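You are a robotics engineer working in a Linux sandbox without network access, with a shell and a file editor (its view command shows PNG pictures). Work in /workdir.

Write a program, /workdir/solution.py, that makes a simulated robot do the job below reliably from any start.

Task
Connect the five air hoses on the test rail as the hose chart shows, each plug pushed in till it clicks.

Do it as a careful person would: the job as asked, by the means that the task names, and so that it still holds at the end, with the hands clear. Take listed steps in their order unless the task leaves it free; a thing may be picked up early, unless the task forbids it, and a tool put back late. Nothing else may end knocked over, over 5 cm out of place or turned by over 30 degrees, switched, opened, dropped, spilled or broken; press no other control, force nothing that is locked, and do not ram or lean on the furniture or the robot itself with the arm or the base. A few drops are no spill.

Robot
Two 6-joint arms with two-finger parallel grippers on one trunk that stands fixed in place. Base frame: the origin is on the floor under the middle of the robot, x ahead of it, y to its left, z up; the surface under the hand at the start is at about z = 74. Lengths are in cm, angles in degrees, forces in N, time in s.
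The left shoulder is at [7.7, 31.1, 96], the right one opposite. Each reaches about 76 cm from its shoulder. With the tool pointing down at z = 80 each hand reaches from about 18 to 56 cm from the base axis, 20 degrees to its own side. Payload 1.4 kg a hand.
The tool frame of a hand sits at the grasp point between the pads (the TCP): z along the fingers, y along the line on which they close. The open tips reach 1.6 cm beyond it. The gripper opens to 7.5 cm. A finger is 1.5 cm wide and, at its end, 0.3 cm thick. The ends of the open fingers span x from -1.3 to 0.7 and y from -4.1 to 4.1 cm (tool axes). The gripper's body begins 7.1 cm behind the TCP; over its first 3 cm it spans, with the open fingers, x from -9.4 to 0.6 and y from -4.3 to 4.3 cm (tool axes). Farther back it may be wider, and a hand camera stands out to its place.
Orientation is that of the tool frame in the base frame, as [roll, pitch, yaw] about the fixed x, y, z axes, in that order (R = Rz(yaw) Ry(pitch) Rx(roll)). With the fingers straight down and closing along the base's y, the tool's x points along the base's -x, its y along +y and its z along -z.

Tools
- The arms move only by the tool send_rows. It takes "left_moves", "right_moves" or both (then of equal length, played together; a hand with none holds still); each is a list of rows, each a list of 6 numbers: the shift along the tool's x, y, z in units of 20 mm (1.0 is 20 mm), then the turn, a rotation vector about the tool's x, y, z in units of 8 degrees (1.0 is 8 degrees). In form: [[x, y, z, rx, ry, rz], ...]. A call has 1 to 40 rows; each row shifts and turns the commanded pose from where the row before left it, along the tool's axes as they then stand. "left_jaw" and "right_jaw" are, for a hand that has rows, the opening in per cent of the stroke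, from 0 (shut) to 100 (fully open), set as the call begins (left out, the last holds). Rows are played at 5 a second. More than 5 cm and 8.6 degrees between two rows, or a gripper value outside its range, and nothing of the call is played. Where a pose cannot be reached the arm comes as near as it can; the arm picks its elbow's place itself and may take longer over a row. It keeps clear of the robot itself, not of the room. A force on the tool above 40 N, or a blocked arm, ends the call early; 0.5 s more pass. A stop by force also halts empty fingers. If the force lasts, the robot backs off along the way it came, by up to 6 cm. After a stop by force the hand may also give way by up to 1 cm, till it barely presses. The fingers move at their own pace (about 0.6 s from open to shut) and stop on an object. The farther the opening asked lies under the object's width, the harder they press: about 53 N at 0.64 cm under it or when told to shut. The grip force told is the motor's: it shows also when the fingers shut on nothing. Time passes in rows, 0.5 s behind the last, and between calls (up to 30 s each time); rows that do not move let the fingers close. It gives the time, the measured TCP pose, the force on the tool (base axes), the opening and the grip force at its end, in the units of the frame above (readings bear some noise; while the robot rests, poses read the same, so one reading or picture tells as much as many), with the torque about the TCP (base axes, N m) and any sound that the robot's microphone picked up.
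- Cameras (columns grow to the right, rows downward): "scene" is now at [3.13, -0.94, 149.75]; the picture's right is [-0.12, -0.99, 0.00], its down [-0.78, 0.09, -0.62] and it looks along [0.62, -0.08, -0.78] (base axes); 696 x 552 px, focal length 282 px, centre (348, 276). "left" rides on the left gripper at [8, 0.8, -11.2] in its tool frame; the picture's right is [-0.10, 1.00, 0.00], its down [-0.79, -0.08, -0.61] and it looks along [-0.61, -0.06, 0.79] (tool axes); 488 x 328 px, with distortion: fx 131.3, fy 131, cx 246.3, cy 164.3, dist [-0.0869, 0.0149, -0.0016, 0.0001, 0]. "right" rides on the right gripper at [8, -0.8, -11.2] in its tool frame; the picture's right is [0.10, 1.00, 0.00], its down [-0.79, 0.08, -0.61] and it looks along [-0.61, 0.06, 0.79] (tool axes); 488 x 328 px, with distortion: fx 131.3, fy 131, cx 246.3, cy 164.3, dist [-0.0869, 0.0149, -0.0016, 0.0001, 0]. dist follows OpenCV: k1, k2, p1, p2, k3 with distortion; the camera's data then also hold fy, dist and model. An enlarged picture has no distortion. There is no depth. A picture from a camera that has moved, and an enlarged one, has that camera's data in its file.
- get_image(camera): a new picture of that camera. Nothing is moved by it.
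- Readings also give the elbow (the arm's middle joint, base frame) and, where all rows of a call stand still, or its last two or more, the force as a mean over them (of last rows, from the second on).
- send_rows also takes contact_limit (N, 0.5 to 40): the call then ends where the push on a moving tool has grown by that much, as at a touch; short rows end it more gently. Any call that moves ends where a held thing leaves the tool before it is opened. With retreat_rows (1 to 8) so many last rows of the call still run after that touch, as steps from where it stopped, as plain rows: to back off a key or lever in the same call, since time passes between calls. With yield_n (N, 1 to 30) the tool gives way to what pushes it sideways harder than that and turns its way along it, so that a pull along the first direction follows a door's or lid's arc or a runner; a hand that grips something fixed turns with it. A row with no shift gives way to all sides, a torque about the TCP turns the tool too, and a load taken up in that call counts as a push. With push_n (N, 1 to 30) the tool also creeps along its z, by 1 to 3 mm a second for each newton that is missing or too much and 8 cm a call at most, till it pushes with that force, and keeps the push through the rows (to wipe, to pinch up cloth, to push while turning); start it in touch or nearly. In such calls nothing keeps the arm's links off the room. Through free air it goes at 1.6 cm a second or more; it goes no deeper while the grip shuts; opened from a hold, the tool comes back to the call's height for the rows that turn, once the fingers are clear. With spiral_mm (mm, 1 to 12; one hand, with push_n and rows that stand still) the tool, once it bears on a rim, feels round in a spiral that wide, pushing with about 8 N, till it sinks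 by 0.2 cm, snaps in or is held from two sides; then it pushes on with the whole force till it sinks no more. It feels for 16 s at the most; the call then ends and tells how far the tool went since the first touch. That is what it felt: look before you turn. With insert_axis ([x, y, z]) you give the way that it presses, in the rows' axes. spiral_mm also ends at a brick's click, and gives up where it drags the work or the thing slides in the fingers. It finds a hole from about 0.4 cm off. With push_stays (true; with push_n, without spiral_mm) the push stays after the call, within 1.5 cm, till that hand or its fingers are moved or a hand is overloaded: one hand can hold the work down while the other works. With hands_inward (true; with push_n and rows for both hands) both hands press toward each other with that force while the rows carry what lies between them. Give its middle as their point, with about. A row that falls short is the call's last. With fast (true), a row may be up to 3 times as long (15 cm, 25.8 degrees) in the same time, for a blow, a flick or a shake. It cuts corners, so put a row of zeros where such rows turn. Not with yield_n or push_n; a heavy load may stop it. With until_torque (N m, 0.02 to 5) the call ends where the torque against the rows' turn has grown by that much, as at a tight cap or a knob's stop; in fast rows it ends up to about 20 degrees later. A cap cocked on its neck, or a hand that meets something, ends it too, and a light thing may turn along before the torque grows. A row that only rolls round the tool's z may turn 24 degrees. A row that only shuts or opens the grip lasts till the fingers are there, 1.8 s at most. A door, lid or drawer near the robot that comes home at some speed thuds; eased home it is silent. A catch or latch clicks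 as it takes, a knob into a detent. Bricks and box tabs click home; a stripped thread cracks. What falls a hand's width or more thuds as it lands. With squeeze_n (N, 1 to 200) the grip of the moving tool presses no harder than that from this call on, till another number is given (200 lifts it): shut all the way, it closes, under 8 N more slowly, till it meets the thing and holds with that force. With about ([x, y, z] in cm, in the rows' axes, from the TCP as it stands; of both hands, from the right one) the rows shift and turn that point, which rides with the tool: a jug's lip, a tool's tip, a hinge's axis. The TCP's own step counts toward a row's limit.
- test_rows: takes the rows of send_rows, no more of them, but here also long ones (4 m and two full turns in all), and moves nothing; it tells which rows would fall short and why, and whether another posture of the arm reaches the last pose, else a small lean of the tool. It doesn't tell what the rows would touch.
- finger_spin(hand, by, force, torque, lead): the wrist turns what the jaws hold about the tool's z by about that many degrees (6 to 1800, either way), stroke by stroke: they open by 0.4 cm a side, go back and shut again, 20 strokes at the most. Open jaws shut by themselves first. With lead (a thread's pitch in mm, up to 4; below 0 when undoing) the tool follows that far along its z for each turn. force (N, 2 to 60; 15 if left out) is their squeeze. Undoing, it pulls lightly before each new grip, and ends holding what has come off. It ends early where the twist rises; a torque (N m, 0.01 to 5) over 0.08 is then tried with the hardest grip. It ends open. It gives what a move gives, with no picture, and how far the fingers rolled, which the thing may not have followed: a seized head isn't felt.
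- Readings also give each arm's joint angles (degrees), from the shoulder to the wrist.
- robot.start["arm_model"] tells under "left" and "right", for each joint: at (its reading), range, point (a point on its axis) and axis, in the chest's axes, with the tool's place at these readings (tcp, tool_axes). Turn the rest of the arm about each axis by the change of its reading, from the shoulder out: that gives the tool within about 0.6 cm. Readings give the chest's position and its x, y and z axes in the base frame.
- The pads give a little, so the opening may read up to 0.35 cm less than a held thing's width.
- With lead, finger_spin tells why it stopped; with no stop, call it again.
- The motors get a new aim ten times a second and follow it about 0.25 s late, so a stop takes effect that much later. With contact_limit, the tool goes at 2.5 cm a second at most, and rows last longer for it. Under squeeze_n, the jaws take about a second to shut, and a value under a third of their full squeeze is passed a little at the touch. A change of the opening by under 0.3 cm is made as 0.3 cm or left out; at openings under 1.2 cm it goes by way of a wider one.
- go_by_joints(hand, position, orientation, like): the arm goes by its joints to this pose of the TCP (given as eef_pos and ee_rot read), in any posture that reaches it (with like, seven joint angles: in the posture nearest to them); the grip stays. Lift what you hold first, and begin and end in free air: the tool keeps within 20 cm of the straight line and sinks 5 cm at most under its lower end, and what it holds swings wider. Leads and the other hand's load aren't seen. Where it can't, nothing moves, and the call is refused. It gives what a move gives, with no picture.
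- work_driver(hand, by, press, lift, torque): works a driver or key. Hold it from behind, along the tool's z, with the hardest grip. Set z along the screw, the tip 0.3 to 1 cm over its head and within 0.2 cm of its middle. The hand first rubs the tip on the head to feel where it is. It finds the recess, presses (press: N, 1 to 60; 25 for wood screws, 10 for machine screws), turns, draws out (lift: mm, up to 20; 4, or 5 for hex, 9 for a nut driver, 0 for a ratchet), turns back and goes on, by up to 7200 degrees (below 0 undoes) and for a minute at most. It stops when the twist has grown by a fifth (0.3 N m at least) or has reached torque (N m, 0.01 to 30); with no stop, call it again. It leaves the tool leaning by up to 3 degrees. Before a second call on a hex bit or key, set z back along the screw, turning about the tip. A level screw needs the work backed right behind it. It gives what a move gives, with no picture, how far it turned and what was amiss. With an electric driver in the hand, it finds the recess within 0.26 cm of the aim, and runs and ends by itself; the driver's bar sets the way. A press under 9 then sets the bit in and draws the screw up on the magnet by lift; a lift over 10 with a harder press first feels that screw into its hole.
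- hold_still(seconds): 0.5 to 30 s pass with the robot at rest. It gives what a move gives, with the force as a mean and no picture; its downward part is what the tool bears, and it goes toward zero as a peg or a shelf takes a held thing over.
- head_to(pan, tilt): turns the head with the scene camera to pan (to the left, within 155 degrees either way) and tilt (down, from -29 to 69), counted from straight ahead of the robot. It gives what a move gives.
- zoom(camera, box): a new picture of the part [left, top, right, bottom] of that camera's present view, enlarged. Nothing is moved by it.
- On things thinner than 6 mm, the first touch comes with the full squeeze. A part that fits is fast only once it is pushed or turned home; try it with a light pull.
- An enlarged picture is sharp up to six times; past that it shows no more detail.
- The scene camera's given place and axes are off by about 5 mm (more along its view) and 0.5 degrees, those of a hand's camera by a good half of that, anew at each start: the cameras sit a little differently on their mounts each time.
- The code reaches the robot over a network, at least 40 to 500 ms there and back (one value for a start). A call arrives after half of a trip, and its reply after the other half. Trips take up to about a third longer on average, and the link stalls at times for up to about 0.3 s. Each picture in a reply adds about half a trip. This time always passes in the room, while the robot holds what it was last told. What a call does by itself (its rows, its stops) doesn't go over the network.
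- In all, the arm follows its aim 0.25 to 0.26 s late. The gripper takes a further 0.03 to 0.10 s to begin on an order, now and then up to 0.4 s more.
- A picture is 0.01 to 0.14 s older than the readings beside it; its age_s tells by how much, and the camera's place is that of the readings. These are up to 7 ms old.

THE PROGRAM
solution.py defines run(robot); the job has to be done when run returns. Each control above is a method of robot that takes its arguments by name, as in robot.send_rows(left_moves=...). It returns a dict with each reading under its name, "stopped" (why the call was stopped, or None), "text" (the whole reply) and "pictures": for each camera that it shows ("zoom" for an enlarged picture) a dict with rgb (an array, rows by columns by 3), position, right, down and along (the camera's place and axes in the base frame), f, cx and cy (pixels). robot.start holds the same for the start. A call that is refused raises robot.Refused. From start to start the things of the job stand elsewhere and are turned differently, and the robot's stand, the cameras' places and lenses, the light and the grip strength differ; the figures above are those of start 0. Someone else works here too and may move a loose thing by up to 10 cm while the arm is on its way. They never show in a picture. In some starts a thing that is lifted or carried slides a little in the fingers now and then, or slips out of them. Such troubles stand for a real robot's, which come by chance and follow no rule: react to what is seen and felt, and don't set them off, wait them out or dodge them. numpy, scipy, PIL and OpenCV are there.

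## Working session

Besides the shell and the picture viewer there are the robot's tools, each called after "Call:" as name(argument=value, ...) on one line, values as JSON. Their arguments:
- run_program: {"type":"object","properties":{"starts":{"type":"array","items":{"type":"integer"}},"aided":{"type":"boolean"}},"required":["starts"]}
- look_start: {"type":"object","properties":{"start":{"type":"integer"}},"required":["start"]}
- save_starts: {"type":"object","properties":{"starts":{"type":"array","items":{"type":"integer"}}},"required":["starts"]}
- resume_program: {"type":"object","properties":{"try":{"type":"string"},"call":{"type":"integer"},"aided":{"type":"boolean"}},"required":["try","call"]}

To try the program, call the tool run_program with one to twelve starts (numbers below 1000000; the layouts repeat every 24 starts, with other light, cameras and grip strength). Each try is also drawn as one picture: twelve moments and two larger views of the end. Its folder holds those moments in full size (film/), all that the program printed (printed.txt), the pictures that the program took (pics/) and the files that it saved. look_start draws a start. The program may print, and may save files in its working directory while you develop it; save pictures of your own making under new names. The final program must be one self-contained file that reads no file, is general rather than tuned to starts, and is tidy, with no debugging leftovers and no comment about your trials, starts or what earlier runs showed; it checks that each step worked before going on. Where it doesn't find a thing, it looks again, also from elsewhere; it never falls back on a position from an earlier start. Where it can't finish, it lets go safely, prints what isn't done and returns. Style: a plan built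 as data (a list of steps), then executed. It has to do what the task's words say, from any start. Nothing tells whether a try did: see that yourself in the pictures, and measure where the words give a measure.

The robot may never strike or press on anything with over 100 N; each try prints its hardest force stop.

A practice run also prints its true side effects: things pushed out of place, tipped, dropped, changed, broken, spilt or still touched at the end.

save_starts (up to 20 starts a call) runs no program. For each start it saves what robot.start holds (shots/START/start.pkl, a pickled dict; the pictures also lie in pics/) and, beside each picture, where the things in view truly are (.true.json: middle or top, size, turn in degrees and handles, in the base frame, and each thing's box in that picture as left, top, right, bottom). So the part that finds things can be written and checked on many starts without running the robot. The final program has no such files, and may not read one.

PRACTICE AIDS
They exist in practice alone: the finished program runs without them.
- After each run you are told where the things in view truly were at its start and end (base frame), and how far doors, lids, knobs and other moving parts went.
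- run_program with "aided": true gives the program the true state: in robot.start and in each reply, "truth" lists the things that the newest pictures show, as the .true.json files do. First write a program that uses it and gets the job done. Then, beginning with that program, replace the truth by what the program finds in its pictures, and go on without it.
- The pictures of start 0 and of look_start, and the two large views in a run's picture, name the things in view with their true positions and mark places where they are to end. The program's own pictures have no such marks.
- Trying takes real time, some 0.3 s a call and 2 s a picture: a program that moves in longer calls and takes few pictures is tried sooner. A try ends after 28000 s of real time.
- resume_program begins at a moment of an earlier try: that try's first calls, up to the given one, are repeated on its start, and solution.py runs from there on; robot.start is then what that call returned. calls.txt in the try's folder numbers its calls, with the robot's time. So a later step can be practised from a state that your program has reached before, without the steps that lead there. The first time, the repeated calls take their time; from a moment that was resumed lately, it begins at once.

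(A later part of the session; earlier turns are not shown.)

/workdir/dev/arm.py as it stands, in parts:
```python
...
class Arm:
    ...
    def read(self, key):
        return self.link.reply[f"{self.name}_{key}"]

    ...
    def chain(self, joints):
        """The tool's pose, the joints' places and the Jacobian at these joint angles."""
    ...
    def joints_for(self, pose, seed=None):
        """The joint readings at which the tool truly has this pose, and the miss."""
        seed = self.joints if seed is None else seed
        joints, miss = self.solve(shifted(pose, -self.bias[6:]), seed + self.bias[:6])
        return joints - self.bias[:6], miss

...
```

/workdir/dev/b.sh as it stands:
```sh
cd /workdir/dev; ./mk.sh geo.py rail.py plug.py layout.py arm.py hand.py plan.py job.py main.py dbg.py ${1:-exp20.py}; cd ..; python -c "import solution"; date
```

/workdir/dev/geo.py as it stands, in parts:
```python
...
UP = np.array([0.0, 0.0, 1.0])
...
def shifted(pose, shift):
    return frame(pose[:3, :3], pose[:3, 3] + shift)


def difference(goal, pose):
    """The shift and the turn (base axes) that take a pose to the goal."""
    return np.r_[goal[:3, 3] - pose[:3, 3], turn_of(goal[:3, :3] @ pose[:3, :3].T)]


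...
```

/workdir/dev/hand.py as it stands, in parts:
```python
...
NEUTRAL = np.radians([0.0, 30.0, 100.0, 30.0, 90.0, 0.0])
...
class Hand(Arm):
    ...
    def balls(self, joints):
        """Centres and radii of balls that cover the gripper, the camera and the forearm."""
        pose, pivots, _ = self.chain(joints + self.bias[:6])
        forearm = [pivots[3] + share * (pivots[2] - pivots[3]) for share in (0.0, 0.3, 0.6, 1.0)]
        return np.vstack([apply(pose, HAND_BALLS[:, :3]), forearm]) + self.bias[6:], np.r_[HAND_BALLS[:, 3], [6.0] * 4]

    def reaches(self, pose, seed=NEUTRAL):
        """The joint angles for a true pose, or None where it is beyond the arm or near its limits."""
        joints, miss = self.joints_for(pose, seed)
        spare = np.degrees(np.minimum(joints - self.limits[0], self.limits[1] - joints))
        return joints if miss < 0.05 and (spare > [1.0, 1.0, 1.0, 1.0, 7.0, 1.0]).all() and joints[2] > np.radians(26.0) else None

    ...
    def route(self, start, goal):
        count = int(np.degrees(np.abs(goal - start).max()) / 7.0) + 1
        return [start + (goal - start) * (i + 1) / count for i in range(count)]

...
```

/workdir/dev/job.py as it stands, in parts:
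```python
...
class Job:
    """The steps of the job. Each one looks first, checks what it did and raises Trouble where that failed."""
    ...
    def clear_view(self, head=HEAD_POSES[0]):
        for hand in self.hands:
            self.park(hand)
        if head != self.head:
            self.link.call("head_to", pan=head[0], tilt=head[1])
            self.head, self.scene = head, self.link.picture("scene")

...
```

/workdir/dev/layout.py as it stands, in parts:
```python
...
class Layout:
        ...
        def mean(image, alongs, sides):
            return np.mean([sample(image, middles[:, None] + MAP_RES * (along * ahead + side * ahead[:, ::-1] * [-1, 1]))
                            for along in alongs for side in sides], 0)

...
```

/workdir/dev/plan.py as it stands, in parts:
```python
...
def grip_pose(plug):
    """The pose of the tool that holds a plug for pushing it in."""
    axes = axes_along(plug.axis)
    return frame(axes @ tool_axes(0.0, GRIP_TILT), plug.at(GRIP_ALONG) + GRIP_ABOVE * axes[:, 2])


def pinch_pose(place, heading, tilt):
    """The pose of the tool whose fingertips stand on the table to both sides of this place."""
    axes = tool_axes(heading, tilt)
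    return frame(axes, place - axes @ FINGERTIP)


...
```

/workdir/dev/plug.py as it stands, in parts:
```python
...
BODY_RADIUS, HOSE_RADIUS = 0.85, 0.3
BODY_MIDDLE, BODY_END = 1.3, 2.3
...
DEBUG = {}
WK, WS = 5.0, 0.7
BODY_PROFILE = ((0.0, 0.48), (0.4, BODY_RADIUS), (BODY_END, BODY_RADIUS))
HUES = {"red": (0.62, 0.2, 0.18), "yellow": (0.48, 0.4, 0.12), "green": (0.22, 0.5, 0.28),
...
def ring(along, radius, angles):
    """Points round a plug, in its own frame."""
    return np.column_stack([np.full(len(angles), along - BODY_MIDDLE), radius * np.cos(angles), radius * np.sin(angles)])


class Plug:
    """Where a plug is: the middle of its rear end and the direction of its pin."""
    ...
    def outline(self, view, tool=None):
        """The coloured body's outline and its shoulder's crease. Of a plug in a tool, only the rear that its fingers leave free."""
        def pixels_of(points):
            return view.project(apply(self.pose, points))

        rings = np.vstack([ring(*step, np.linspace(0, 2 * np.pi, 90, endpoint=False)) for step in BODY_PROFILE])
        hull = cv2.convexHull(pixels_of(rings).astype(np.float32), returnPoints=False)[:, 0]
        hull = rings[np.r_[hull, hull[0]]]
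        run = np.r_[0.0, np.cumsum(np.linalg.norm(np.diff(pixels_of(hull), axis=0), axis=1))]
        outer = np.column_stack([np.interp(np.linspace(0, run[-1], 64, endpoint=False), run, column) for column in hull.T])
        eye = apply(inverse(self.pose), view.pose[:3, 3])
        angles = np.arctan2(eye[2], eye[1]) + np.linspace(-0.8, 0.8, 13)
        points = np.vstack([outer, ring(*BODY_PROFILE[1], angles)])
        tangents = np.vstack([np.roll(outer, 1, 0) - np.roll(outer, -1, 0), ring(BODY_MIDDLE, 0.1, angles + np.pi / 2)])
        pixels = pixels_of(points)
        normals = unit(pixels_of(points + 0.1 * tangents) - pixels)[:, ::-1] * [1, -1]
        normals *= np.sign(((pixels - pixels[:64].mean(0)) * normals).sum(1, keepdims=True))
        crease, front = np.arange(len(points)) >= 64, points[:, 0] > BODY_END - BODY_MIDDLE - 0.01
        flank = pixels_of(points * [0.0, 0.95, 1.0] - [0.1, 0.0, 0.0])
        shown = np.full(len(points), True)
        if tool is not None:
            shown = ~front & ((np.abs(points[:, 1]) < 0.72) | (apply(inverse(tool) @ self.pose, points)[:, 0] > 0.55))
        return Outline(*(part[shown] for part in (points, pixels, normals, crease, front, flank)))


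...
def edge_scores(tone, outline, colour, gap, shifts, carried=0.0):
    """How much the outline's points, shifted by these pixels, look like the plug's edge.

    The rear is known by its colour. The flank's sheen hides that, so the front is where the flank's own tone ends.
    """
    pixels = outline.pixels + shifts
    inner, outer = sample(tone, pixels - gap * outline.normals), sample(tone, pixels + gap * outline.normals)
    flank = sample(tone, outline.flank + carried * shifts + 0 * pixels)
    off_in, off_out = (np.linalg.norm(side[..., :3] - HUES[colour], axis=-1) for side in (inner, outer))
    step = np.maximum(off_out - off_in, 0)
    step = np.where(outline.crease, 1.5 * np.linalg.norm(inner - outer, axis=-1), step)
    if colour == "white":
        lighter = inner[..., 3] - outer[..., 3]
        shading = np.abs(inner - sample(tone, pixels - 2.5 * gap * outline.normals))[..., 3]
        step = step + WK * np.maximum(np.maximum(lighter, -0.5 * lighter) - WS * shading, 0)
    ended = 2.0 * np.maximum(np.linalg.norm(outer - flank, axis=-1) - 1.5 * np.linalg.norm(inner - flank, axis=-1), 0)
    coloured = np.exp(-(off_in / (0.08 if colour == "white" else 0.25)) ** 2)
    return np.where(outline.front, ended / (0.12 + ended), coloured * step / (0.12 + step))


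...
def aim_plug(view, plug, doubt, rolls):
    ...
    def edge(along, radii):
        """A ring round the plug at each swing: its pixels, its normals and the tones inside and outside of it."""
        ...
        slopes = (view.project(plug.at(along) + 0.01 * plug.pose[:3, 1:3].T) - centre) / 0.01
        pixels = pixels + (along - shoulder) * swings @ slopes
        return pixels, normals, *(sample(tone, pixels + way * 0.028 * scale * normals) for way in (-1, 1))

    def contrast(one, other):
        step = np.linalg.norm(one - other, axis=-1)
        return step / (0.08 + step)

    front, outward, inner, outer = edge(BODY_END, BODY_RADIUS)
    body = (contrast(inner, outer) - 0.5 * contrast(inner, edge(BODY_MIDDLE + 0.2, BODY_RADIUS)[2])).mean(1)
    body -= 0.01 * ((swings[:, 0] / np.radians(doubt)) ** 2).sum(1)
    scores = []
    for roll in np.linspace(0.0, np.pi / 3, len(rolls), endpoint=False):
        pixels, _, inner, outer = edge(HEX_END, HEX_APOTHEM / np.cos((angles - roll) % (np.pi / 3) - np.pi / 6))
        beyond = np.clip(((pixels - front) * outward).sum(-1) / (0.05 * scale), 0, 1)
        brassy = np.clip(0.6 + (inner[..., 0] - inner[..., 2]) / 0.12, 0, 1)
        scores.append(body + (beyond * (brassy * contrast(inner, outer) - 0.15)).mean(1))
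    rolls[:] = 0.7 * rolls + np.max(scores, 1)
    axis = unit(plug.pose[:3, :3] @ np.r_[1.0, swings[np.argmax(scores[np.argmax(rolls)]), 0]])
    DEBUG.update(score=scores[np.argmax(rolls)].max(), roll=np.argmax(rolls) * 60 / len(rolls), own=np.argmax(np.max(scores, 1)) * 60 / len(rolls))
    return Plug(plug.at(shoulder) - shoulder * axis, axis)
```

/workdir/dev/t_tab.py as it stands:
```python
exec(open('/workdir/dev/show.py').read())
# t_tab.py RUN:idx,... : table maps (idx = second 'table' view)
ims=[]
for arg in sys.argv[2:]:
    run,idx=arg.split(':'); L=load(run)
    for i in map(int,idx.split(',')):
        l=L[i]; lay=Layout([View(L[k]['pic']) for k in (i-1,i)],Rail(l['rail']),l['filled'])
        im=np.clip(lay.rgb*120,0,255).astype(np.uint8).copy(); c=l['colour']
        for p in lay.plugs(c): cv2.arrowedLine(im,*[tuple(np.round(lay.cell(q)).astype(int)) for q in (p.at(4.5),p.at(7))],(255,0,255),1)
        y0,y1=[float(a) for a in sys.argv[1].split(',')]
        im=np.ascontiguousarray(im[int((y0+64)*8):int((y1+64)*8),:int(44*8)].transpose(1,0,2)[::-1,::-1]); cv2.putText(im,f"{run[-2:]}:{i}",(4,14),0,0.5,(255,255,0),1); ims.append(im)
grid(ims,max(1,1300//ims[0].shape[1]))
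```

View /workdir/pics/a.png

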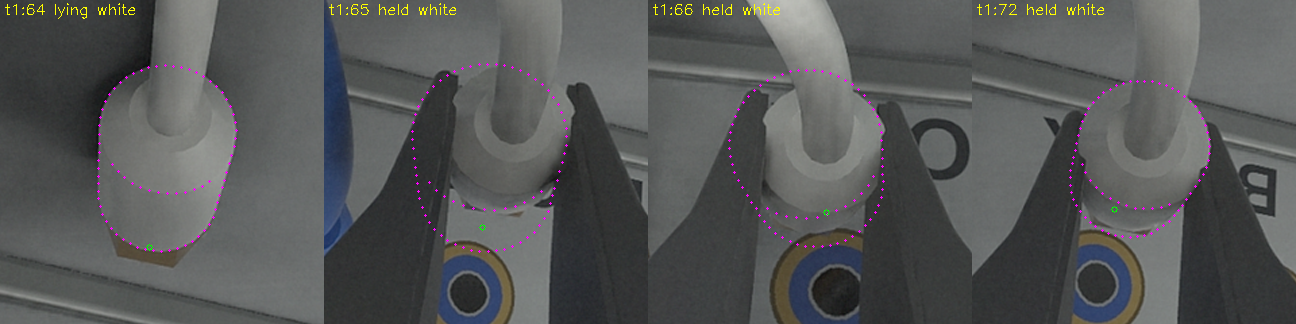

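```bash
cd /workdir/dev; cat t_held.py; ls ../runs | tr '\n' ' ' | tail -c 400; df -h /workdir | tail -1
```

```text
# replays the held-plug measurements of logged runs; errors of the tip and axis against the truth, in the rail's frame
exec(open('/workdir/dev/show.py').read())
def pitch(p): return np.degrees(np.arcsin(p.axis[2]))
verbose='-v' in sys.argv; only=[a for a in sys.argv[1:] if a in COLS]
ALL={}
M30={'24left':[-0.44,-0.15,0.39],'24right':[0.25,0.56,0.25],'25left':[-0.21,0.3,-0.17],'25right':[0.07,-0.27,0.08],'29left':[-0.22,0.13,-0.12],'29right':[-1.02,0.24,0.09],'t3left':[0.05,0.01,0.1],'t3right':[0.24,0.13,0]}
def MS(l): return l['mount'] if 'mount' in l else tool_axes(0,40).T@M30[run[-2:]+l['cam']]
def FIX(l): return np.eye(4) if 'mount' in l else frame(np.eye(3),-MS(l))
ims=[]
for run in [a for a in sys.argv[1:] if a[0].isdigit()]:
  L=load(run); rail=Rail([l['rail'] for l in L if 'rail' in l][0])
  ys=[t['centre'][1] for t in L[-1]['truth']+L[-2]['truth']+L[-3]['truth'] if t['name'].endswith('plug') and abs(t['centre'][0]-48.1)<0.15 and abs(t['centre'][2]-78.5)<0.15]
  y0=np.median([y+PORT_U[np.argmin(abs(rail.pose[1,3]-y-PORT_U))] for y in ys]); true=Rail(frame(np.eye(3),[49.2,y0,78.45]))
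  class H(Hand):
    def __init__(s): pass
    def look(s,*a):
        v=View(l['pic']); v.pose=shifted(inverse(l['reading'])@v.pose,MS(l)); return v
  h=H(); fresh=True
  for i,l in enumerate(L):
    if l['tag'].startswith('lying'): fresh=True
    if not l['tag'].startswith('held'): continue
    col=l['tag'].split()[1]
    if only and col not in only: continue
    if fresh: h.held=Plug(*l['guess']).carried(inverse(l['tool']@FIX(l))); h.rolls=np.zeros(20); h.sightings=0; fresh=False
    ok=True
    try: h.see_held(col,l['reach'],2.0 if l['reach']<0.4 else 4.5)
    except Trouble: ok=False
    if '-p' in sys.argv: 
        v=h.look(); U=frame(tool_axes(0,40),[0,0,0]); v.pose=U@v.pose; ims.append(draw(v,h.held.carried(U),1.0,110)); cv2.putText(ims[-1],f"{run[-2:]}:{i}",(4,14),0,0.5,(255,255,0),1)
    tool=L[i+1].get('after') if i+1<len(L) else None
    ts=[t for t in l['truth'] or [] if t['name']==col+' plug']
    if tool is None or not ts: continue
    w=h.held.carried(true.pose@inverse(rail.pose)@tool@FIX(l))
    t=min(ts,key=lambda t:np.linalg.norm(t['centre']-w.at(2.15)))
    a=level(t['yaw']+90)*np.sin(np.radians(t['tilt']))-UP*np.cos(np.radians(t['tilt'])); a*=np.sign(a[0])
    e=np.r_[w.tip-(t['centre']+2.15*a),wrap(w.heading-heading_of(a)),pitch(w)-np.degrees(np.arcsin(a[2])),h.held.middle[1]]
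    ALL.setdefault((col,run[-2:]),[]).append(e)
    if verbose: print(run,i,col,ok,l['reach'],e,f"{DEBUG.get('score',0):.2f}")
for k in sorted(ALL):
    E=np.array(ALL[k]); print(k,len(E),'med',np.median(E,0),'sd',E.std(0))
E=np.vstack(list(ALL.values())); print('tip within .15:',np.mean(np.hypot(E[:,1],E[:,2])<0.15).round(2),'.25:',np.mean(np.hypot(E[:,1],E[:,2])<0.25).round(2),'angle within 3:',np.mean(np.hypot(E[:,3],E[:,4])<3).round(2), 'depth within .3', np.mean(abs(E[:,0])<0.3).round(2))

if ims: grid(ims[:24],6)
 011_start15 011_start16 011_start17 011_start18 011_start19 011_start20 011_start21 011_start22 011_start23 012_start3 013_start3 014_start3 015_start3 016_start3 017_start3 018_start3 019_start3 020_start3 021_start3 022_start3 023_start3 024_start3 025_start3 026_start3 027_start3 028_start3 029_start3 030_start24 030_start25 030_start29 030_start3 031_start1 031_start10 031_start20 031_start3 /dev/vda        252G  3.1G   79G   4% /
```

```bash
cd /workdir/dev; sed -i 's/ALL.setdefault((col,run\[-2:\])/ALL.setdefault((col,"-s" in sys.argv and run[-2:])/' t_held.py; R="031_start1 031_start10 031_start3 030_start24 030_start25 030_start29 030_start3"; time python t_held.py $R
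cp plug.py plug_v4.py
python - <<'E'
s=open('plug.py').read()
s=s.replace("""        angles = np.arctan2(eye[2], eye[1]) + np.linspace(-0.8, 0.8, 13)
        points = np.vstack([outer, ring(*BODY_PROFILE[1], angles)])
        tangents = np.vstack([np.roll(outer, 1, 0) - np.roll(outer, -1, 0), ring(BODY_MIDDLE, 0.1, angles + np.pi / 2)])
""","""        arcs = [np.arctan2(eye[2], eye[1]) + np.linspace(-half, half, 13) for half in (1.5, 0.8)]
        points = np.vstack([outer] + [ring(*step, arc) for step, arc in zip(BODY_PROFILE, arcs)])
        tangents = np.vstack([np.roll(outer, 1, 0) - np.roll(outer, -1, 0), ring(BODY_MIDDLE, 0.1, np.ravel(arcs) + np.pi / 2)])
""")
open('plug.py','w').write(s)
E
python t_held.py $R
```

```text
('blue', False) 67 med [ 0.14  0.01 -0.03 -0.36  0.65  0.05] sd [0.19 0.08 0.07 0.79 0.56 0.07]
('green', False) 69 med [ 0.21  0.02 -0.04  0.06  0.59  0.12] sd [0.06 0.03 0.04 0.45 0.74 0.1 ]
('red', False) 81 med [ 0.28 -0.02 -0.08 -0.12 -0.15 -0.04] sd [0.09 0.04 0.07 0.43 0.99 0.06]
('white', False) 44 med [ 0.12 -0.   -0.02 -0.05  0.71  0.02] sd [0.39 0.09 0.37 1.66 6.47 0.08]
('yellow', False) 81 med [ 0.13  0.04 -0.03  0.08 -0.03  0.04] sd [0.16 0.07 0.14 0.92 1.85 0.08]
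tip within .15: 0.84 .25: 0.93 angle within 3: 0.94 depth within .3 0.77
('blue', False) 67 med [ 0.11  0.01 -0.03 -0.32  0.54  0.05] sd [0.19 0.07 0.07 0.77 0.58 0.07]
('green', False) 69 med [ 0.2   0.02 -0.04  0.1   0.43  0.12] sd [0.06 0.03 0.04 0.45 0.76 0.1 ]
('red', False) 81 med [ 0.27 -0.02 -0.08 -0.15 -0.3  -0.04] sd [0.09 0.04 0.07 0.41 1.01 0.06]
('white', False) 44 med [ 0.1  -0.   -0.02  0.01  0.33  0.02] sd [0.28 0.08 0.25 1.72 5.73 0.07]
('yellow', False) 81 med [ 0.14  0.05 -0.03  0.13 -0.05  0.04] sd [0.16 0.15 0.12 2.2  1.44 0.1 ]
tip within .15: 0.86 .25: 0.93 angle within 3: 0.94 depth within .3 0.8
real	1m0.635s
user	1m0.279s
sys	0m0.508s
```

```bash
cd /workdir/dev; python t_held.py -v -p white 031_start1 031_start10 031_start3 | cut -c1-110; python t_held.py -v yellow 031_start1 031_start10 031_start3 030_start24 030_start25 030_start29 030_start3 | awk '{gsub(/[\[\]]/," "); if (($9>3||$9<-3||$10>3||$10<-3)) print}' | cut -c1-100 | head -20
```

```text
031_start1 55 white True 1.2 [ 0.12  0.14 -0.03  0.95  0.91  0.01] 0.56
031_start1 57 white True 0.3 [0.14 0.05 0.08 0.02 1.9  0.04] 0.62
031_start1 59 white True 0.3 [ 0.15  0.01 -0.03 -0.11  0.4  -0.03] 0.64
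031_start1 66 white True 1.2 [ 0.2  -0.05 -0.71 -2.86 -8.05  0.04] 0.34
031_start1 73 white True 1.2 [ 0.07 -0.06  0.04 -2.42  0.27 -0.03] 0.48
031_start1 75 white True 0.3 [ 0.01 -0.05  0.02 -0.83 -0.33  0.03] 0.58
031_start1 77 white True 0.3 [ 0.03 -0.01  0.04  0.01  0.3  -0.01] 0.53
031_start1 79 white True 0.3 [ 0.15  0.01 -0.02 -0.35  0.46 -0.  ] 0.58
031_start10 75 white True 1.2 [ 0.1  -0.02  0.02 -0.4  -0.84  0.02] 0.42
031_start10 77 white True 0.3 [ 0.05 -0.    0.05  0.5  -0.51  0.03] 0.70
031_start10 79 white True 0.3 [ 0.02  0.06  0.03  1.83 -0.41  0.05] 0.70
031_start10 81 white True 0.3 [ 0.04  0.07  0.01  0.83 -0.53 -0.01] 0.80
031_start10 88 white True 1.2 [ 0.11 -0.11  0.13 -1.2   2.12  0.01] 0.56
031_start10 90 white True 0.3 [ 0.02 -0.03 -0.05 -0.67  0.35  0.01] 0.65
031_start10 92 white True 0.3 [ 0.13  0.01 -0.06 -0.08  0.31  0.08] 0.72
031_start10 94 white True 0.3 [ 0.09 -0.02 -0.05 -0.77  0.16  0.03] 0.83
031_start3 67 white True 1.2 [-0.02 -0.24 -0.12 -2.18 -0.46 -0.04] 0.41
031_start3 69 white True 0.3 [ 0.11  0.01 -0.02  0.49  1.04 -0.  ] 0.68
031_start3 71 white True 0.3 [ 0.09  0.01 -0.03  0.53  1.66  0.01] 0.67
031_start3 73 white True 0.3 [ 0.09  0.   -0.01  1.09  1.71  0.01] 0.63
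031_start3 75 white True 0.3 [ 0.1  -0.04  0.   -0.01  1.27  0.02] 0.64
031_start3 77 white True 0.3 [0.11 0.02 0.04 0.54 1.18 0.05] 0.75
031_start3 84 white True 1.2 [ 0.06 -0.05 -0.01 -1.    0.87  0.02] 0.68
031_start3 86 white True 0.3 [ 0.06 -0.06 -0.05 -1.15  1.75  0.02] 0.66
031_start3 88 white True 0.3 [ 0.06 -0.01 -0.04 -0.22  1.64 -0.01] 0.72
031_start3 90 white True 0.3 [ 0.06 -0.02 -0.04 -1.01  1.47 -0.03] 0.69
031_start3 92 white True 0.3 [ 0.08  0.01 -0.02 -0.48  2.04  0.02] 0.79
('white', False) 27 med [ 0.09 -0.01 -0.02 -0.22  0.46  0.01] sd [0.05 0.06 0.14 1.05 1.87 0.03]
tip within .15: 0.89 .25: 0.93 angle within 3: 0.96 depth within .3 1.0
030_start29 196 yellow True 1.2   0.28 -0.22 -0.48 -4.92 -6.58 -0.21  0.45
030_start29 203 yellow True 1.2   0.24 -0.34 -0.32 -5.06 -3.25 -0.19  0.55
030_start29 205 yellow True 0.3   0.19 -0.31 -0.34 -5.73 -3.75 -0.21  0.54
030_start29 207 yellow True 0.3   0.15 -0.37 -0.28 -5.66 -3.46 -0.2   0.53
030_start29 209 yellow True 1.2   0.13 -0.44 -0.35 -6.54 -3.88 -0.34  0.58
030_start29 211 yellow True 0.3   0.19 -0.5  -0.35 -7.8  -3.53 -0.25  0.60
030_start29 213 yellow True 0.3   0.23 -0.52 -0.31 -7.57 -3.86 -0.28  0.60
030_start29 215 yellow True 1.2   0.26 -0.6  -0.35 -9.31 -4.64 -0.29  0.60
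tip within .15: 0.74 .25: 0.88 angle within 3: 0.9 depth within .3 0.69
```

View /workdir/pics/a.png

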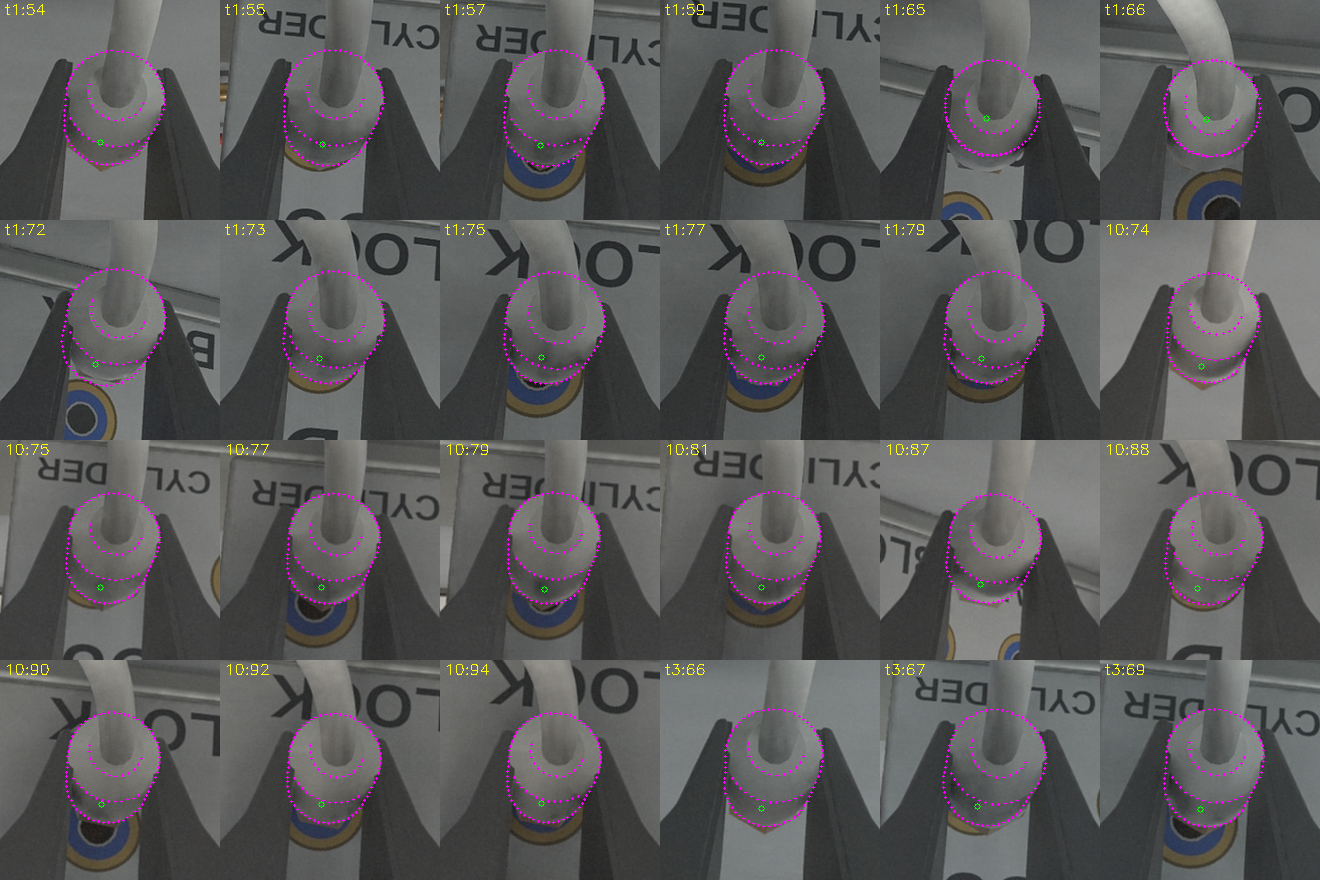

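```bash
cd /workdir/dev; python - <<'E'
s=open('plug.py').read()
s=s.replace("""    front, outward, inner, outer = edge(BODY_END, BODY_RADIUS)
    body = (contrast(inner, outer) - 0.5 * contrast(inner, edge(BODY_MIDDLE + 0.2, BODY_RADIUS)[2])).mean(1)
""","""    def past(pixels, nearer):
        \"\"\"Whether these pixels stand out beyond those of a nearer ring, which would hide them.\"\"\"
        return np.clip(((pixels - nearer) * outward).sum(-1) / (0.05 * scale), 0, 1)

    front, outward, inner, outer = edge(BODY_END, BODY_RADIUS)
    body = contrast(inner, outer) * past(front, edge(shoulder, BODY_RADIUS + 0.05)[0])
    body = (body - 0.5 * contrast(inner, edge(BODY_MIDDLE + 0.2, BODY_RADIUS)[2])).mean(1)
""")
s=s.replace("""        beyond = np.clip(((pixels - front) * outward).sum(-1) / (0.05 * scale), 0, 1)
""","")
s=s.replace("(beyond * (brassy","(past(pixels, front) * (brassy")
s=s.replace("WK * np.maximum(np.maximum(lighter, -0.5 * lighter) - WS * shading, 0)","5.0 * np.maximum(np.maximum(lighter, -0.5 * lighter) - 0.7 * shading, 0)").replace("WK, WS = 5.0, 0.7\n","")
open('plug.py','w').write(s)
E
R="031_start1 031_start10 031_start3 030_start24 030_start25 030_start3"; python t_held.py $R; python t_held.py -v white 031_start1 | sed -n 4p; cat t_lying.py | head -30; python t_lying.py 031_start1 031_start10 031_start20 031_start3 | tail -8
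```

```text
('blue', False) 58 med [ 0.09  0.   -0.02 -0.46  0.61  0.05] sd [0.2  0.08 0.07 0.76 0.6  0.04]
('green', False) 35 med [ 0.15  0.02 -0.04 -0.11  0.5   0.04] sd [0.05 0.03 0.04 0.43 0.98 0.04]
('red', False) 71 med [ 0.26 -0.01 -0.08 -0.13 -0.44 -0.03] sd [0.09 0.04 0.13 0.54 1.81 0.04]
('white', False) 40 med [ 0.11 -0.02  0.01 -0.37  0.98  0.02] sd [0.21 0.12 0.33 1.85 5.23 0.05]
('yellow', False) 70 med [ 0.12  0.05 -0.02  0.2   0.05  0.05] sd [0.17 0.06 0.07 0.73 0.69 0.03]
tip within .15: 0.84 .25: 0.94 angle within 3: 0.95 depth within .3 0.76
031_start1 66 white True 1.2 [ 0.11 -0.16 -0.01 -4.48  0.91 -0.  ] 0.38
exec(open('/workdir/dev/show.py').read())
def pitch(p): return np.degrees(np.arcsin(p.axis[2]))
only=[a for a in sys.argv[1:] if a in COLS]; ims=[]; ALL={}
for run in [a for a in sys.argv[1:] if a[0].isdigit()]:
  L=load(run)
  for i,l in enumerate(L):
    if not l['tag'].startswith('lying'): continue
    col=l['tag'].split()[1]
    if only and col not in only: continue
    v=View(l['pic']); v.pose=l['tool']@shifted(inverse(l['reading'])@v.pose,l.get('mount',0))
    first=l['reach']>1
    p,q=fit_plug(v,col,Plug(*l['guess']) if first else p,l['reach'],[1.5,1.5,1.0,10,7] if first else [.7,.7,.5,4,4])
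    ts=[t for t in l['truth'] or [] if t['name']==col+' plug']
    t=min(ts,key=lambda t:np.linalg.norm(t['centre']-p.at(2.15)))
    a=level(t['yaw']+90)*np.sin(np.radians(t['tilt']))-UP*np.cos(np.radians(t['tilt'])); a*=np.sign(a@p.axis)
    e=np.r_[wrap(p.heading-heading_of(a)),pitch(p)-np.degrees(np.arcsin(a[2])),q,np.linalg.norm(p.middle-Plug(*l['fit']).middle)]
    ALL.setdefault((col,first),[]).append(e)
    if only or abs(e[1])>4 or q<0.6: print(run,i,col,e,f'{pitch(p):.0f}')
    if only: ims.append(draw(v,p,1.0,110)); cv2.putText(ims[-1],f"{run[-2:]}:{i}",(4,14),0,0.5,(255,255,0),1)
for k in sorted(ALL): E=np.array(ALL[k]); print(k,len(E),np.median(E,0),E.std(0))
if ims: grid(ims[:24],6)
('green', False) 6 [-0.5   0.33  0.88  0.01] [0.18 0.49 0.02 0.01]
('green', True) 6 [-0.3   1.56  0.89  0.02] [0.25 0.77 0.02 0.01]
('red', False) 8 [-0.19  1.86  0.86  0.01] [0.53 4.58 0.03 0.01]
('red', True) 8 [-0.25  3.18  0.93  0.02] [0.52 4.08 0.02 0.02]
('white', False) 9 [0.01 0.88 0.89 0.02] [0.67 0.88 0.03 0.01]
('white', True) 9 [-0.19  0.78  0.92  0.02] [0.83 0.9  0.02 0.01]
('yellow', False) 7 [-0.19  0.16  0.86  0.01] [0.76 2.22 0.05 0.02]
('yellow', True) 7 [-0.03  1.28  0.91  0.01] [0.74 0.65 0.02 0.01]
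```

```bash
cd /workdir/dev; python t_held.py -v red white 031_start1 031_start10 031_start3 030_start24 030_start25 030_start3 | awk '{gsub(/[\[\]]/," "); if (($9>3||$9<-3||$10>3||$10<-3)) print}' | cut -c1-100 | head -20; python t_lying.py red 031_start20 031_start10 | head -12
```

```text
031_start1 66 white True 1.2   0.11 -0.16 -0.01 -4.48  0.91 -0.    0.38
030_start25 53 red True 1.2  0.4  0.07 0.59 2.21 9.32 0.03  0.17
030_start25 55 red True 0.3  0.42 0.01 0.55 0.86 8.99 0.02  0.49
030_start25 57 red True 0.3  0.37 0.06 0.39 2.12 5.73 0.03  0.12
030_start25 66 white True 1.2   0.4  -0.25  1.53 -2.11 18.71 -0.1   0.11
030_start3 71 white True 1.2   0.89 -0.31  0.58 -3.76 15.88 -0.04  0.27
030_start3 73 white True 0.3   0.73 -0.08  0.79  1.18 18.64 -0.02  0.65
030_start3 75 white True 0.3   0.42 -0.06  0.79 -1.16  9.21  0.1   0.62
030_start3 77 white True 0.3   0.39  0.07  0.23  2.83 -4.51  0.05  0.36
030_start3 79 white True 0.3   0.44 -0.15  0.54 -1.58  3.02 -0.    0.21
030_start3 81 white True 1.2   0.49  0.36 -0.07  6.87 -8.56  0.07  0.53
030_start3 83 white True 0.3   0.49  0.02 -0.02 -1.19  3.44  0.21  0.39
030_start3 88 white True 0.3   0.55 -0.33  0.45 -3.09  6.96 -0.09  0.02
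030_start3 92 white True 0.3   0.42 -0.14  0.5  -1.64  5.94  0.04  0.54
tip within .15: 0.82 .25: 0.87 angle within 3: 0.86 depth within .3 0.7
031_start20 42 red [-0.23 11.34  0.92  0.02] 7
031_start20 43 red [ 0.15 10.77  0.9   0.02] 7
031_start20 49 red [-0.63 10.99  0.94  0.03] 7
031_start20 50 red [-0.42 10.74  0.9   0.  ] 7
031_start20 59 red [-1.04 10.32  0.94  0.03] 6
031_start20 60 red [-1.11  9.38  0.86  0.03] 5
031_start20 74 red [-1.21  2.22  0.93  0.02] 2
031_start20 75 red [-0.95  0.57  0.84  0.01] 1
031_start10 41 red [-0.03  3.88  0.89  0.05] 4
031_start10 42 red [-0.33  2.71  0.86  0.02] 3
031_start10 54 red [0.1  2.33 0.93 0.01] 2
031_start10 55 red [0.56 0.8  0.8  0.01] 1
```

```bash
cd /workdir/dev; cat > exp22.py <<'E'


def run(robot):
    job=Job(robot); job.clear_view(); h=job.hands[1]
    def test(P):
        q=h.reaches(P)
        if q is None: return 'unreach'
        rows=[]; a=h.aim
        top=h.joints_for(shifted(P,15*UP),NEUTRAL)[0]
        for b in [h.chain(j)[0] for j in h.route(h.joints,top)][1::2]+[shifted(P,15*UP),shifted(P,7*UP),P]:
            d=difference(b,a); rows.append(np.r_[a[:3,:3].T@d[:3]/2,np.degrees(a[:3,:3].T@d[3:])/8].tolist()); a=b
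        t=robot.test_rows(right_moves=rows)['text']
        c,r=h.balls(q)
        return f"rad {(np.hypot(c[:,0],c[:,1])-r).min():.1f} x {(c[:,0]-r).min():.1f} "+re.sub(r'\s+',' ',t)[:130]
    for x,y,hd,t in product((24,27,30),(-10,0,8),(0,30,70),(40,)):
        print(x,y,hd,t,test(pinch_pose(np.array([x,y,74.0]),hd,t)))
    for y in (8,11,13): print('rail',y,test(grip_pose(Plug([46.0,y,78.45],[1,0,0]))))
E
cd ..; bash dev/b.sh exp22.py
```

```text
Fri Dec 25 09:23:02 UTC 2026
```

Call:
run_program(starts=[3])

```text
start 3: the program ran to its end; ended at 10 s after 34 calls; force stops 0; side effects: none; picture: runs/032_start3/film.png
truly, at the start (base frame, cm): red air hose middle [43.9, -29.7, 74.5]; red plug middle [37.7, -22.7, 74.8], turned 17.0 degrees; red plug middle [45.0, -20.4, 74.8], turned 17.0 degrees; yellow air hose middle [75.6, 38.0, 74.5]; yellow plug middle [77.2, 28.7, 74.8], turned 166.0 degrees; yellow plug middle [69.8, 30.5, 74.8], turned 166.0 degrees; green air hose middle [52.4, 38.9, 74.5]; green plug middle [52.3, 29.5, 74.8], turned 155.0 degrees; green plug middle [45.3, 32.7, 74.8], turned 156.0 degrees; white air hose middle [55.8, -37.7, 74.5]; white plug middle [49.6, -30.6, 74.8], turned 17.0 degrees; white plug middle [56.8, -28.4, 74.8], turned 17.0 degrees; blue air hose middle [34.0, 0.9, 74.5]; blue plug middle [43.4, 1.2, 74.8], turned -112.0 degrees; blue plug middle [40.6, -5.8, 74.8], turned -112.0 degrees
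truly, at the end (base frame, cm): red air hose middle [43.9, -29.7, 74.5]; red plug middle [37.7, -22.7, 74.8], turned 17.0 degrees; red plug middle [45.0, -20.4, 74.8], turned 17.0 degrees; yellow air hose middle [75.6, 38.0, 74.5]; yellow plug middle [77.2, 28.7, 74.8], turned 166.0 degrees; yellow plug middle [69.8, 30.5, 74.8], turned 166.0 degrees; green air hose middle [52.4, 38.9, 74.5]; green plug middle [52.3, 29.5, 74.8], turned 155.0 degrees; green plug middle [45.3, 32.7, 74.8], turned 156.0 degrees; white air hose middle [55.8, -37.7, 74.5]; white plug middle [49.6, -30.6, 74.8], turned 17.0 degrees; white plug middle [56.8, -28.4, 74.8], turned 17.0 degrees; blue air hose middle [34.0, 0.9, 74.5]; blue plug middle [43.4, 1.2, 74.8], turned -112.0 degrees; blue plug middle [40.6, -5.8, 74.8], turned -112.0 degrees
uld meet the robot's body; short by 5.2 cm and 0.0 degrees; no clear postur
27 -10 0 40 rad 12.7 x 5.8 right hand would fall short: row 8, 9 (row 8: the arm would meet the robot's body; short by 1.0 cm and 0.0 degrees; no clear postu
27 -10 30 40 rad 18.4 x 6.6 right hand would fall short: row 8, 9 (row 8: the arm would meet the robot's body; short by 1.0 cm and 0.0 degrees; no clear postu
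27 -10 70 40 rad 22.2 x 8.3 every row is in reach
27 0 0 40 rad 9.1 x 6.2 right hand would fall short: row 9, 10 (row 9: the arm would meet the robot's body; short by 0.9 cm and 0.0 degrees; no clear post
27 0 30 40 rad 13.0 x 6.6 right hand would fall short: row 9, 10 (row 9: the arm would meet the robot's body; short by 0.9 cm and 0.0 degrees; no clear post
27 0 70 40 rad 17.6 x 8.6 every row is in reach
27 8 0 40 rad 9.4 x 6.4 right hand would fall short: row 9, 10 (row 9: the arm would meet the robot's body; short by 0.9 cm and 0.0 degrees; no clear post
27 8 30 40 rad 11.1 x 6.7 right hand would fall short: row 9, 10 (row 9: the arm would meet the robot's body; short by 0.9 cm and 0.0 degrees; no clear post
27 8 70 40 rad 14.6 x 8.7 every row is in reach
30 -10 0 40 rad 15.1 x 7.3 right hand would fall short: row 8, 9 (row 8: the arm would meet the robot's body; short by 1.0 cm and 0.0 degrees; no clear postu
30 -10 30 40 rad 20.0 x 8.0 right hand would fall short: row 7, 8 (row 7: the arm would meet the robot's body; short by 0.6 cm and 0.0 degrees; no clear postu
30 -10 70 40 rad 22.9 x 9.7 every row is in reach
30 0 0 40 rad 12.1 x 7.7 right hand would fall short: row 9, 10 (row 9: the arm would meet the robot's body; short by 0.9 cm and 0.0 degrees; no clear post
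30 0 30 40 rad 15.5 x 8.0 right hand would fall short: row 8, 9 (row 8: the arm would meet the robot's body; short by 0.6 cm and 0.0 degrees; no clear postu
30 0 70 40 rad 19.0 x 10.0 every row is in reach
30 8 0 40 rad 11.4 x 7.9 right hand would fall short: row 9, 10 (row 9: the arm would meet the robot's body; short by 0.9 cm and 0.0 degrees; no clear post
30 8 30 40 rad 12.8 x 8.1 right hand would fall short: row 9, 10 (row 9: the arm would meet the robot's body; short by 0.5 cm and 0.0 degrees; no clear post
30 8 70 40 rad 16.2 x 10.1 every row is in reach
rail 8 rad 18.8 x 15.6 every row is in reach
rail 11 rad 18.3 x 15.9 every row is in reach
rail 13 rad 17.9 x 16.1 right hand would fall short: row 7 (row 7: the arm can't take that pose from this posture; short by 3.6 cm and 2.0 degrees; anothe
```

```bash
cd /workdir/dev; cat > exp22.py <<'E'


def run(robot):
    job=Job(robot); job.clear_view(); h=job.hands[1]
    def test(y,z,hd,t):
        P=shifted(pinch_pose(np.array([40.0,y,74.0]),hd,t),z*UP)
        rows=[]; a=h.aim
        top=h.joints_for(shifted(P,8*UP),NEUTRAL)[0]
        way=[h.chain(j)[0] for j in h.route(h.joints,top)]+[P]
        scan=[shifted(P,[-i,0,0]) for i in range(4,24)]
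        for b in way+scan:
            d=difference(b,a); rows.append(np.r_[a[:3,:3].T@d[:3]/2,np.degrees(a[:3,:3].T@d[3:])/8].tolist()); a=b
        txt=robot.test_rows(right_moves=rows)['text']
        m=re.search(r'\(row (\d+): ([^;]*);',txt)
        if not m: return 'free'
        k=int(m[1])-1; B=(way+scan)[k]; c,r=h.balls(h.joints_for(B,NEUTRAL)[0])
        return f"{m[2][-12:]} tcp {B[0,3]:.0f} cam {c[7].round(0)} body {c[3].round(0)} wrist {c[8].round(0)}"
    for y,z,(hd,t) in product((0,-15,-45),(0,8,16),((0,0),(0,40),(60,20))):
        print(y,z,hd,t,test(y,z,hd,t))
E
cd ..; bash dev/b.sh exp22.py
```

```text
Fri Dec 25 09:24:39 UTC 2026
```

Call:
run_program(starts=[3], aided=true)

```text
start 3: the program ran to its end; ended at 9 s after 31 calls; force stops 0; side effects: none; picture: runs/033_start3/film.png
truly, at the start (base frame, cm): red air hose middle [43.9, -29.7, 74.5]; red plug middle [37.7, -22.7, 74.8], turned 17.0 degrees; red plug middle [45.0, -20.4, 74.8], turned 17.0 degrees; yellow air hose middle [75.6, 38.0, 74.5]; yellow plug middle [77.2, 28.7, 74.8], turned 166.0 degrees; yellow plug middle [69.8, 30.5, 74.8], turned 166.0 degrees; green air hose middle [52.4, 38.9, 74.5]; green plug middle [52.3, 29.5, 74.8], turned 155.0 degrees; green plug middle [45.3, 32.7, 74.8], turned 156.0 degrees; white air hose middle [55.8, -37.7, 74.5]; white plug middle [49.6, -30.6, 74.8], turned 17.0 degrees; white plug middle [56.8, -28.4, 74.8], turned 17.0 degrees; blue air hose middle [34.0, 0.9, 74.5]; blue plug middle [43.4, 1.2, 74.8], turned -112.0 degrees; blue plug middle [40.6, -5.8, 74.8], turned -112.0 degrees
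truly, at the end (base frame, cm): red air hose middle [43.9, -29.7, 74.5]; red plug middle [37.7, -22.7, 74.8], turned 17.0 degrees; red plug middle [45.0, -20.4, 74.8], turned 17.0 degrees; yellow air hose middle [75.6, 38.0, 74.5]; yellow plug middle [77.2, 28.7, 74.8], turned 166.0 degrees; yellow plug middle [69.8, 30.5, 74.8], turned 166.0 degrees; green air hose middle [52.4, 38.9, 74.5]; green plug middle [52.3, 29.5, 74.8], turned 155.0 degrees; green plug middle [45.3, 32.7, 74.8], turned 156.0 degrees; white air hose middle [55.8, -37.7, 74.5]; white plug middle [49.6, -30.6, 74.8], turned 17.0 degrees; white plug middle [56.8, -28.4, 74.8], turned 17.0 degrees; blue air hose middle [34.0, 0.9, 74.5]; blue plug middle [43.4, 1.2, 74.8], turned -112.0 degrees; blue plug middle [40.6, -5.8, 74.8], turned -112.0 degrees
0 0 0 0 free
0 0 0 40 robot's body tcp 31 cam [17. -0. 79.] body [29. -0. 85.] wrist [23. -3. 98.]
0 0 60 20 robot's body tcp 23 cam [ 17. -11.  84.] body [23.  1. 86.] wrist [ 21.  -4. 100.]
0 8 0 0 free
0 8 0 40 robot's body tcp 25 cam [11. -0. 87.] body [23. -0. 93.] wrist [ 17.  -2. 106.]
0 8 60 20 robot's body tcp 21 cam [ 15. -11.  92.] body [21.  1. 94.] wrist [ 19.  -4. 108.]
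0 16 0 0 free
0 16 0 40 free
0 16 60 20 free
-15 0 0 0 free
-15 0 0 40 robot's body tcp 31 cam [ 17. -15.  79.] body [ 29. -15.  85.] wrist [ 21. -18.  97.]
-15 0 60 20 robot's body tcp 23 cam [ 17. -26.  84.] body [ 23. -14.  86.] wrist [ 20. -18. 100.]
-15 8 0 0 free
-15 8 0 40 robot's body tcp 28 cam [ 14. -15.  87.] body [ 26. -15.  93.] wrist [ 18. -18. 105.]
-15 8 60 20 robot's body tcp 21 cam [ 15. -26.  92.] body [ 21. -14.  94.] wrist [ 18. -18. 108.]
-15 16 0 0 free
-15 16 0 40 free
-15 16 60 20 robot's body tcp 17 cam [ 11. -26. 100.] body [ 17. -14. 102.] wrist [ 15. -18. 116.]
-45 0 0 0 free
-45 0 0 40 robot's body tcp 21 cam [  7. -45.  79.] body [ 19. -45.  85.] wrist [ 13. -43.  98.]
-45 0 60 20 robot's body tcp 22 cam [ 16. -56.  84.] body [ 22. -44.  86.] wrist [ 22. -47. 100.]
-45 8 0 0 free
-45 8 0 40 robot's body tcp 18 cam [  4. -45.  87.] body [ 16. -45.  93.] wrist [ 10. -43. 106.]
-45 8 60 20 robot's body tcp 20 cam [ 14. -56.  92.] body [ 20. -44.  94.] wrist [ 20. -47. 108.]
-45 16 0 0 free
-45 16 0 40 free
-45 16 60 20 he shoulder) tcp 17 cam [ 10. -55. 100.] body [ 18. -44. 102.] wrist [ 17. -47. 116.]
```

```bash
cd /workdir/dev; sed -i 's/l=L\[i\]; lay=/l=L[i]; lay=/' t_tab.py; python t_tab.py -22,18 031_start20:132,163 031_start10:$(grep "FOUND green" ../runs/031_start10/printed.txt | tail -1 | grep -o "\[[0-9]*\] F" | tr -dc 0-9)  031_start1:$(grep "FOUND green" ../runs/031_start1/printed.txt | tail -1 | grep -o "\[[0-9]*\] F" | tr -dc 0-9) 031_start20:102,178 031_start1:62 031_start10:141
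```

```text
(no output)
```

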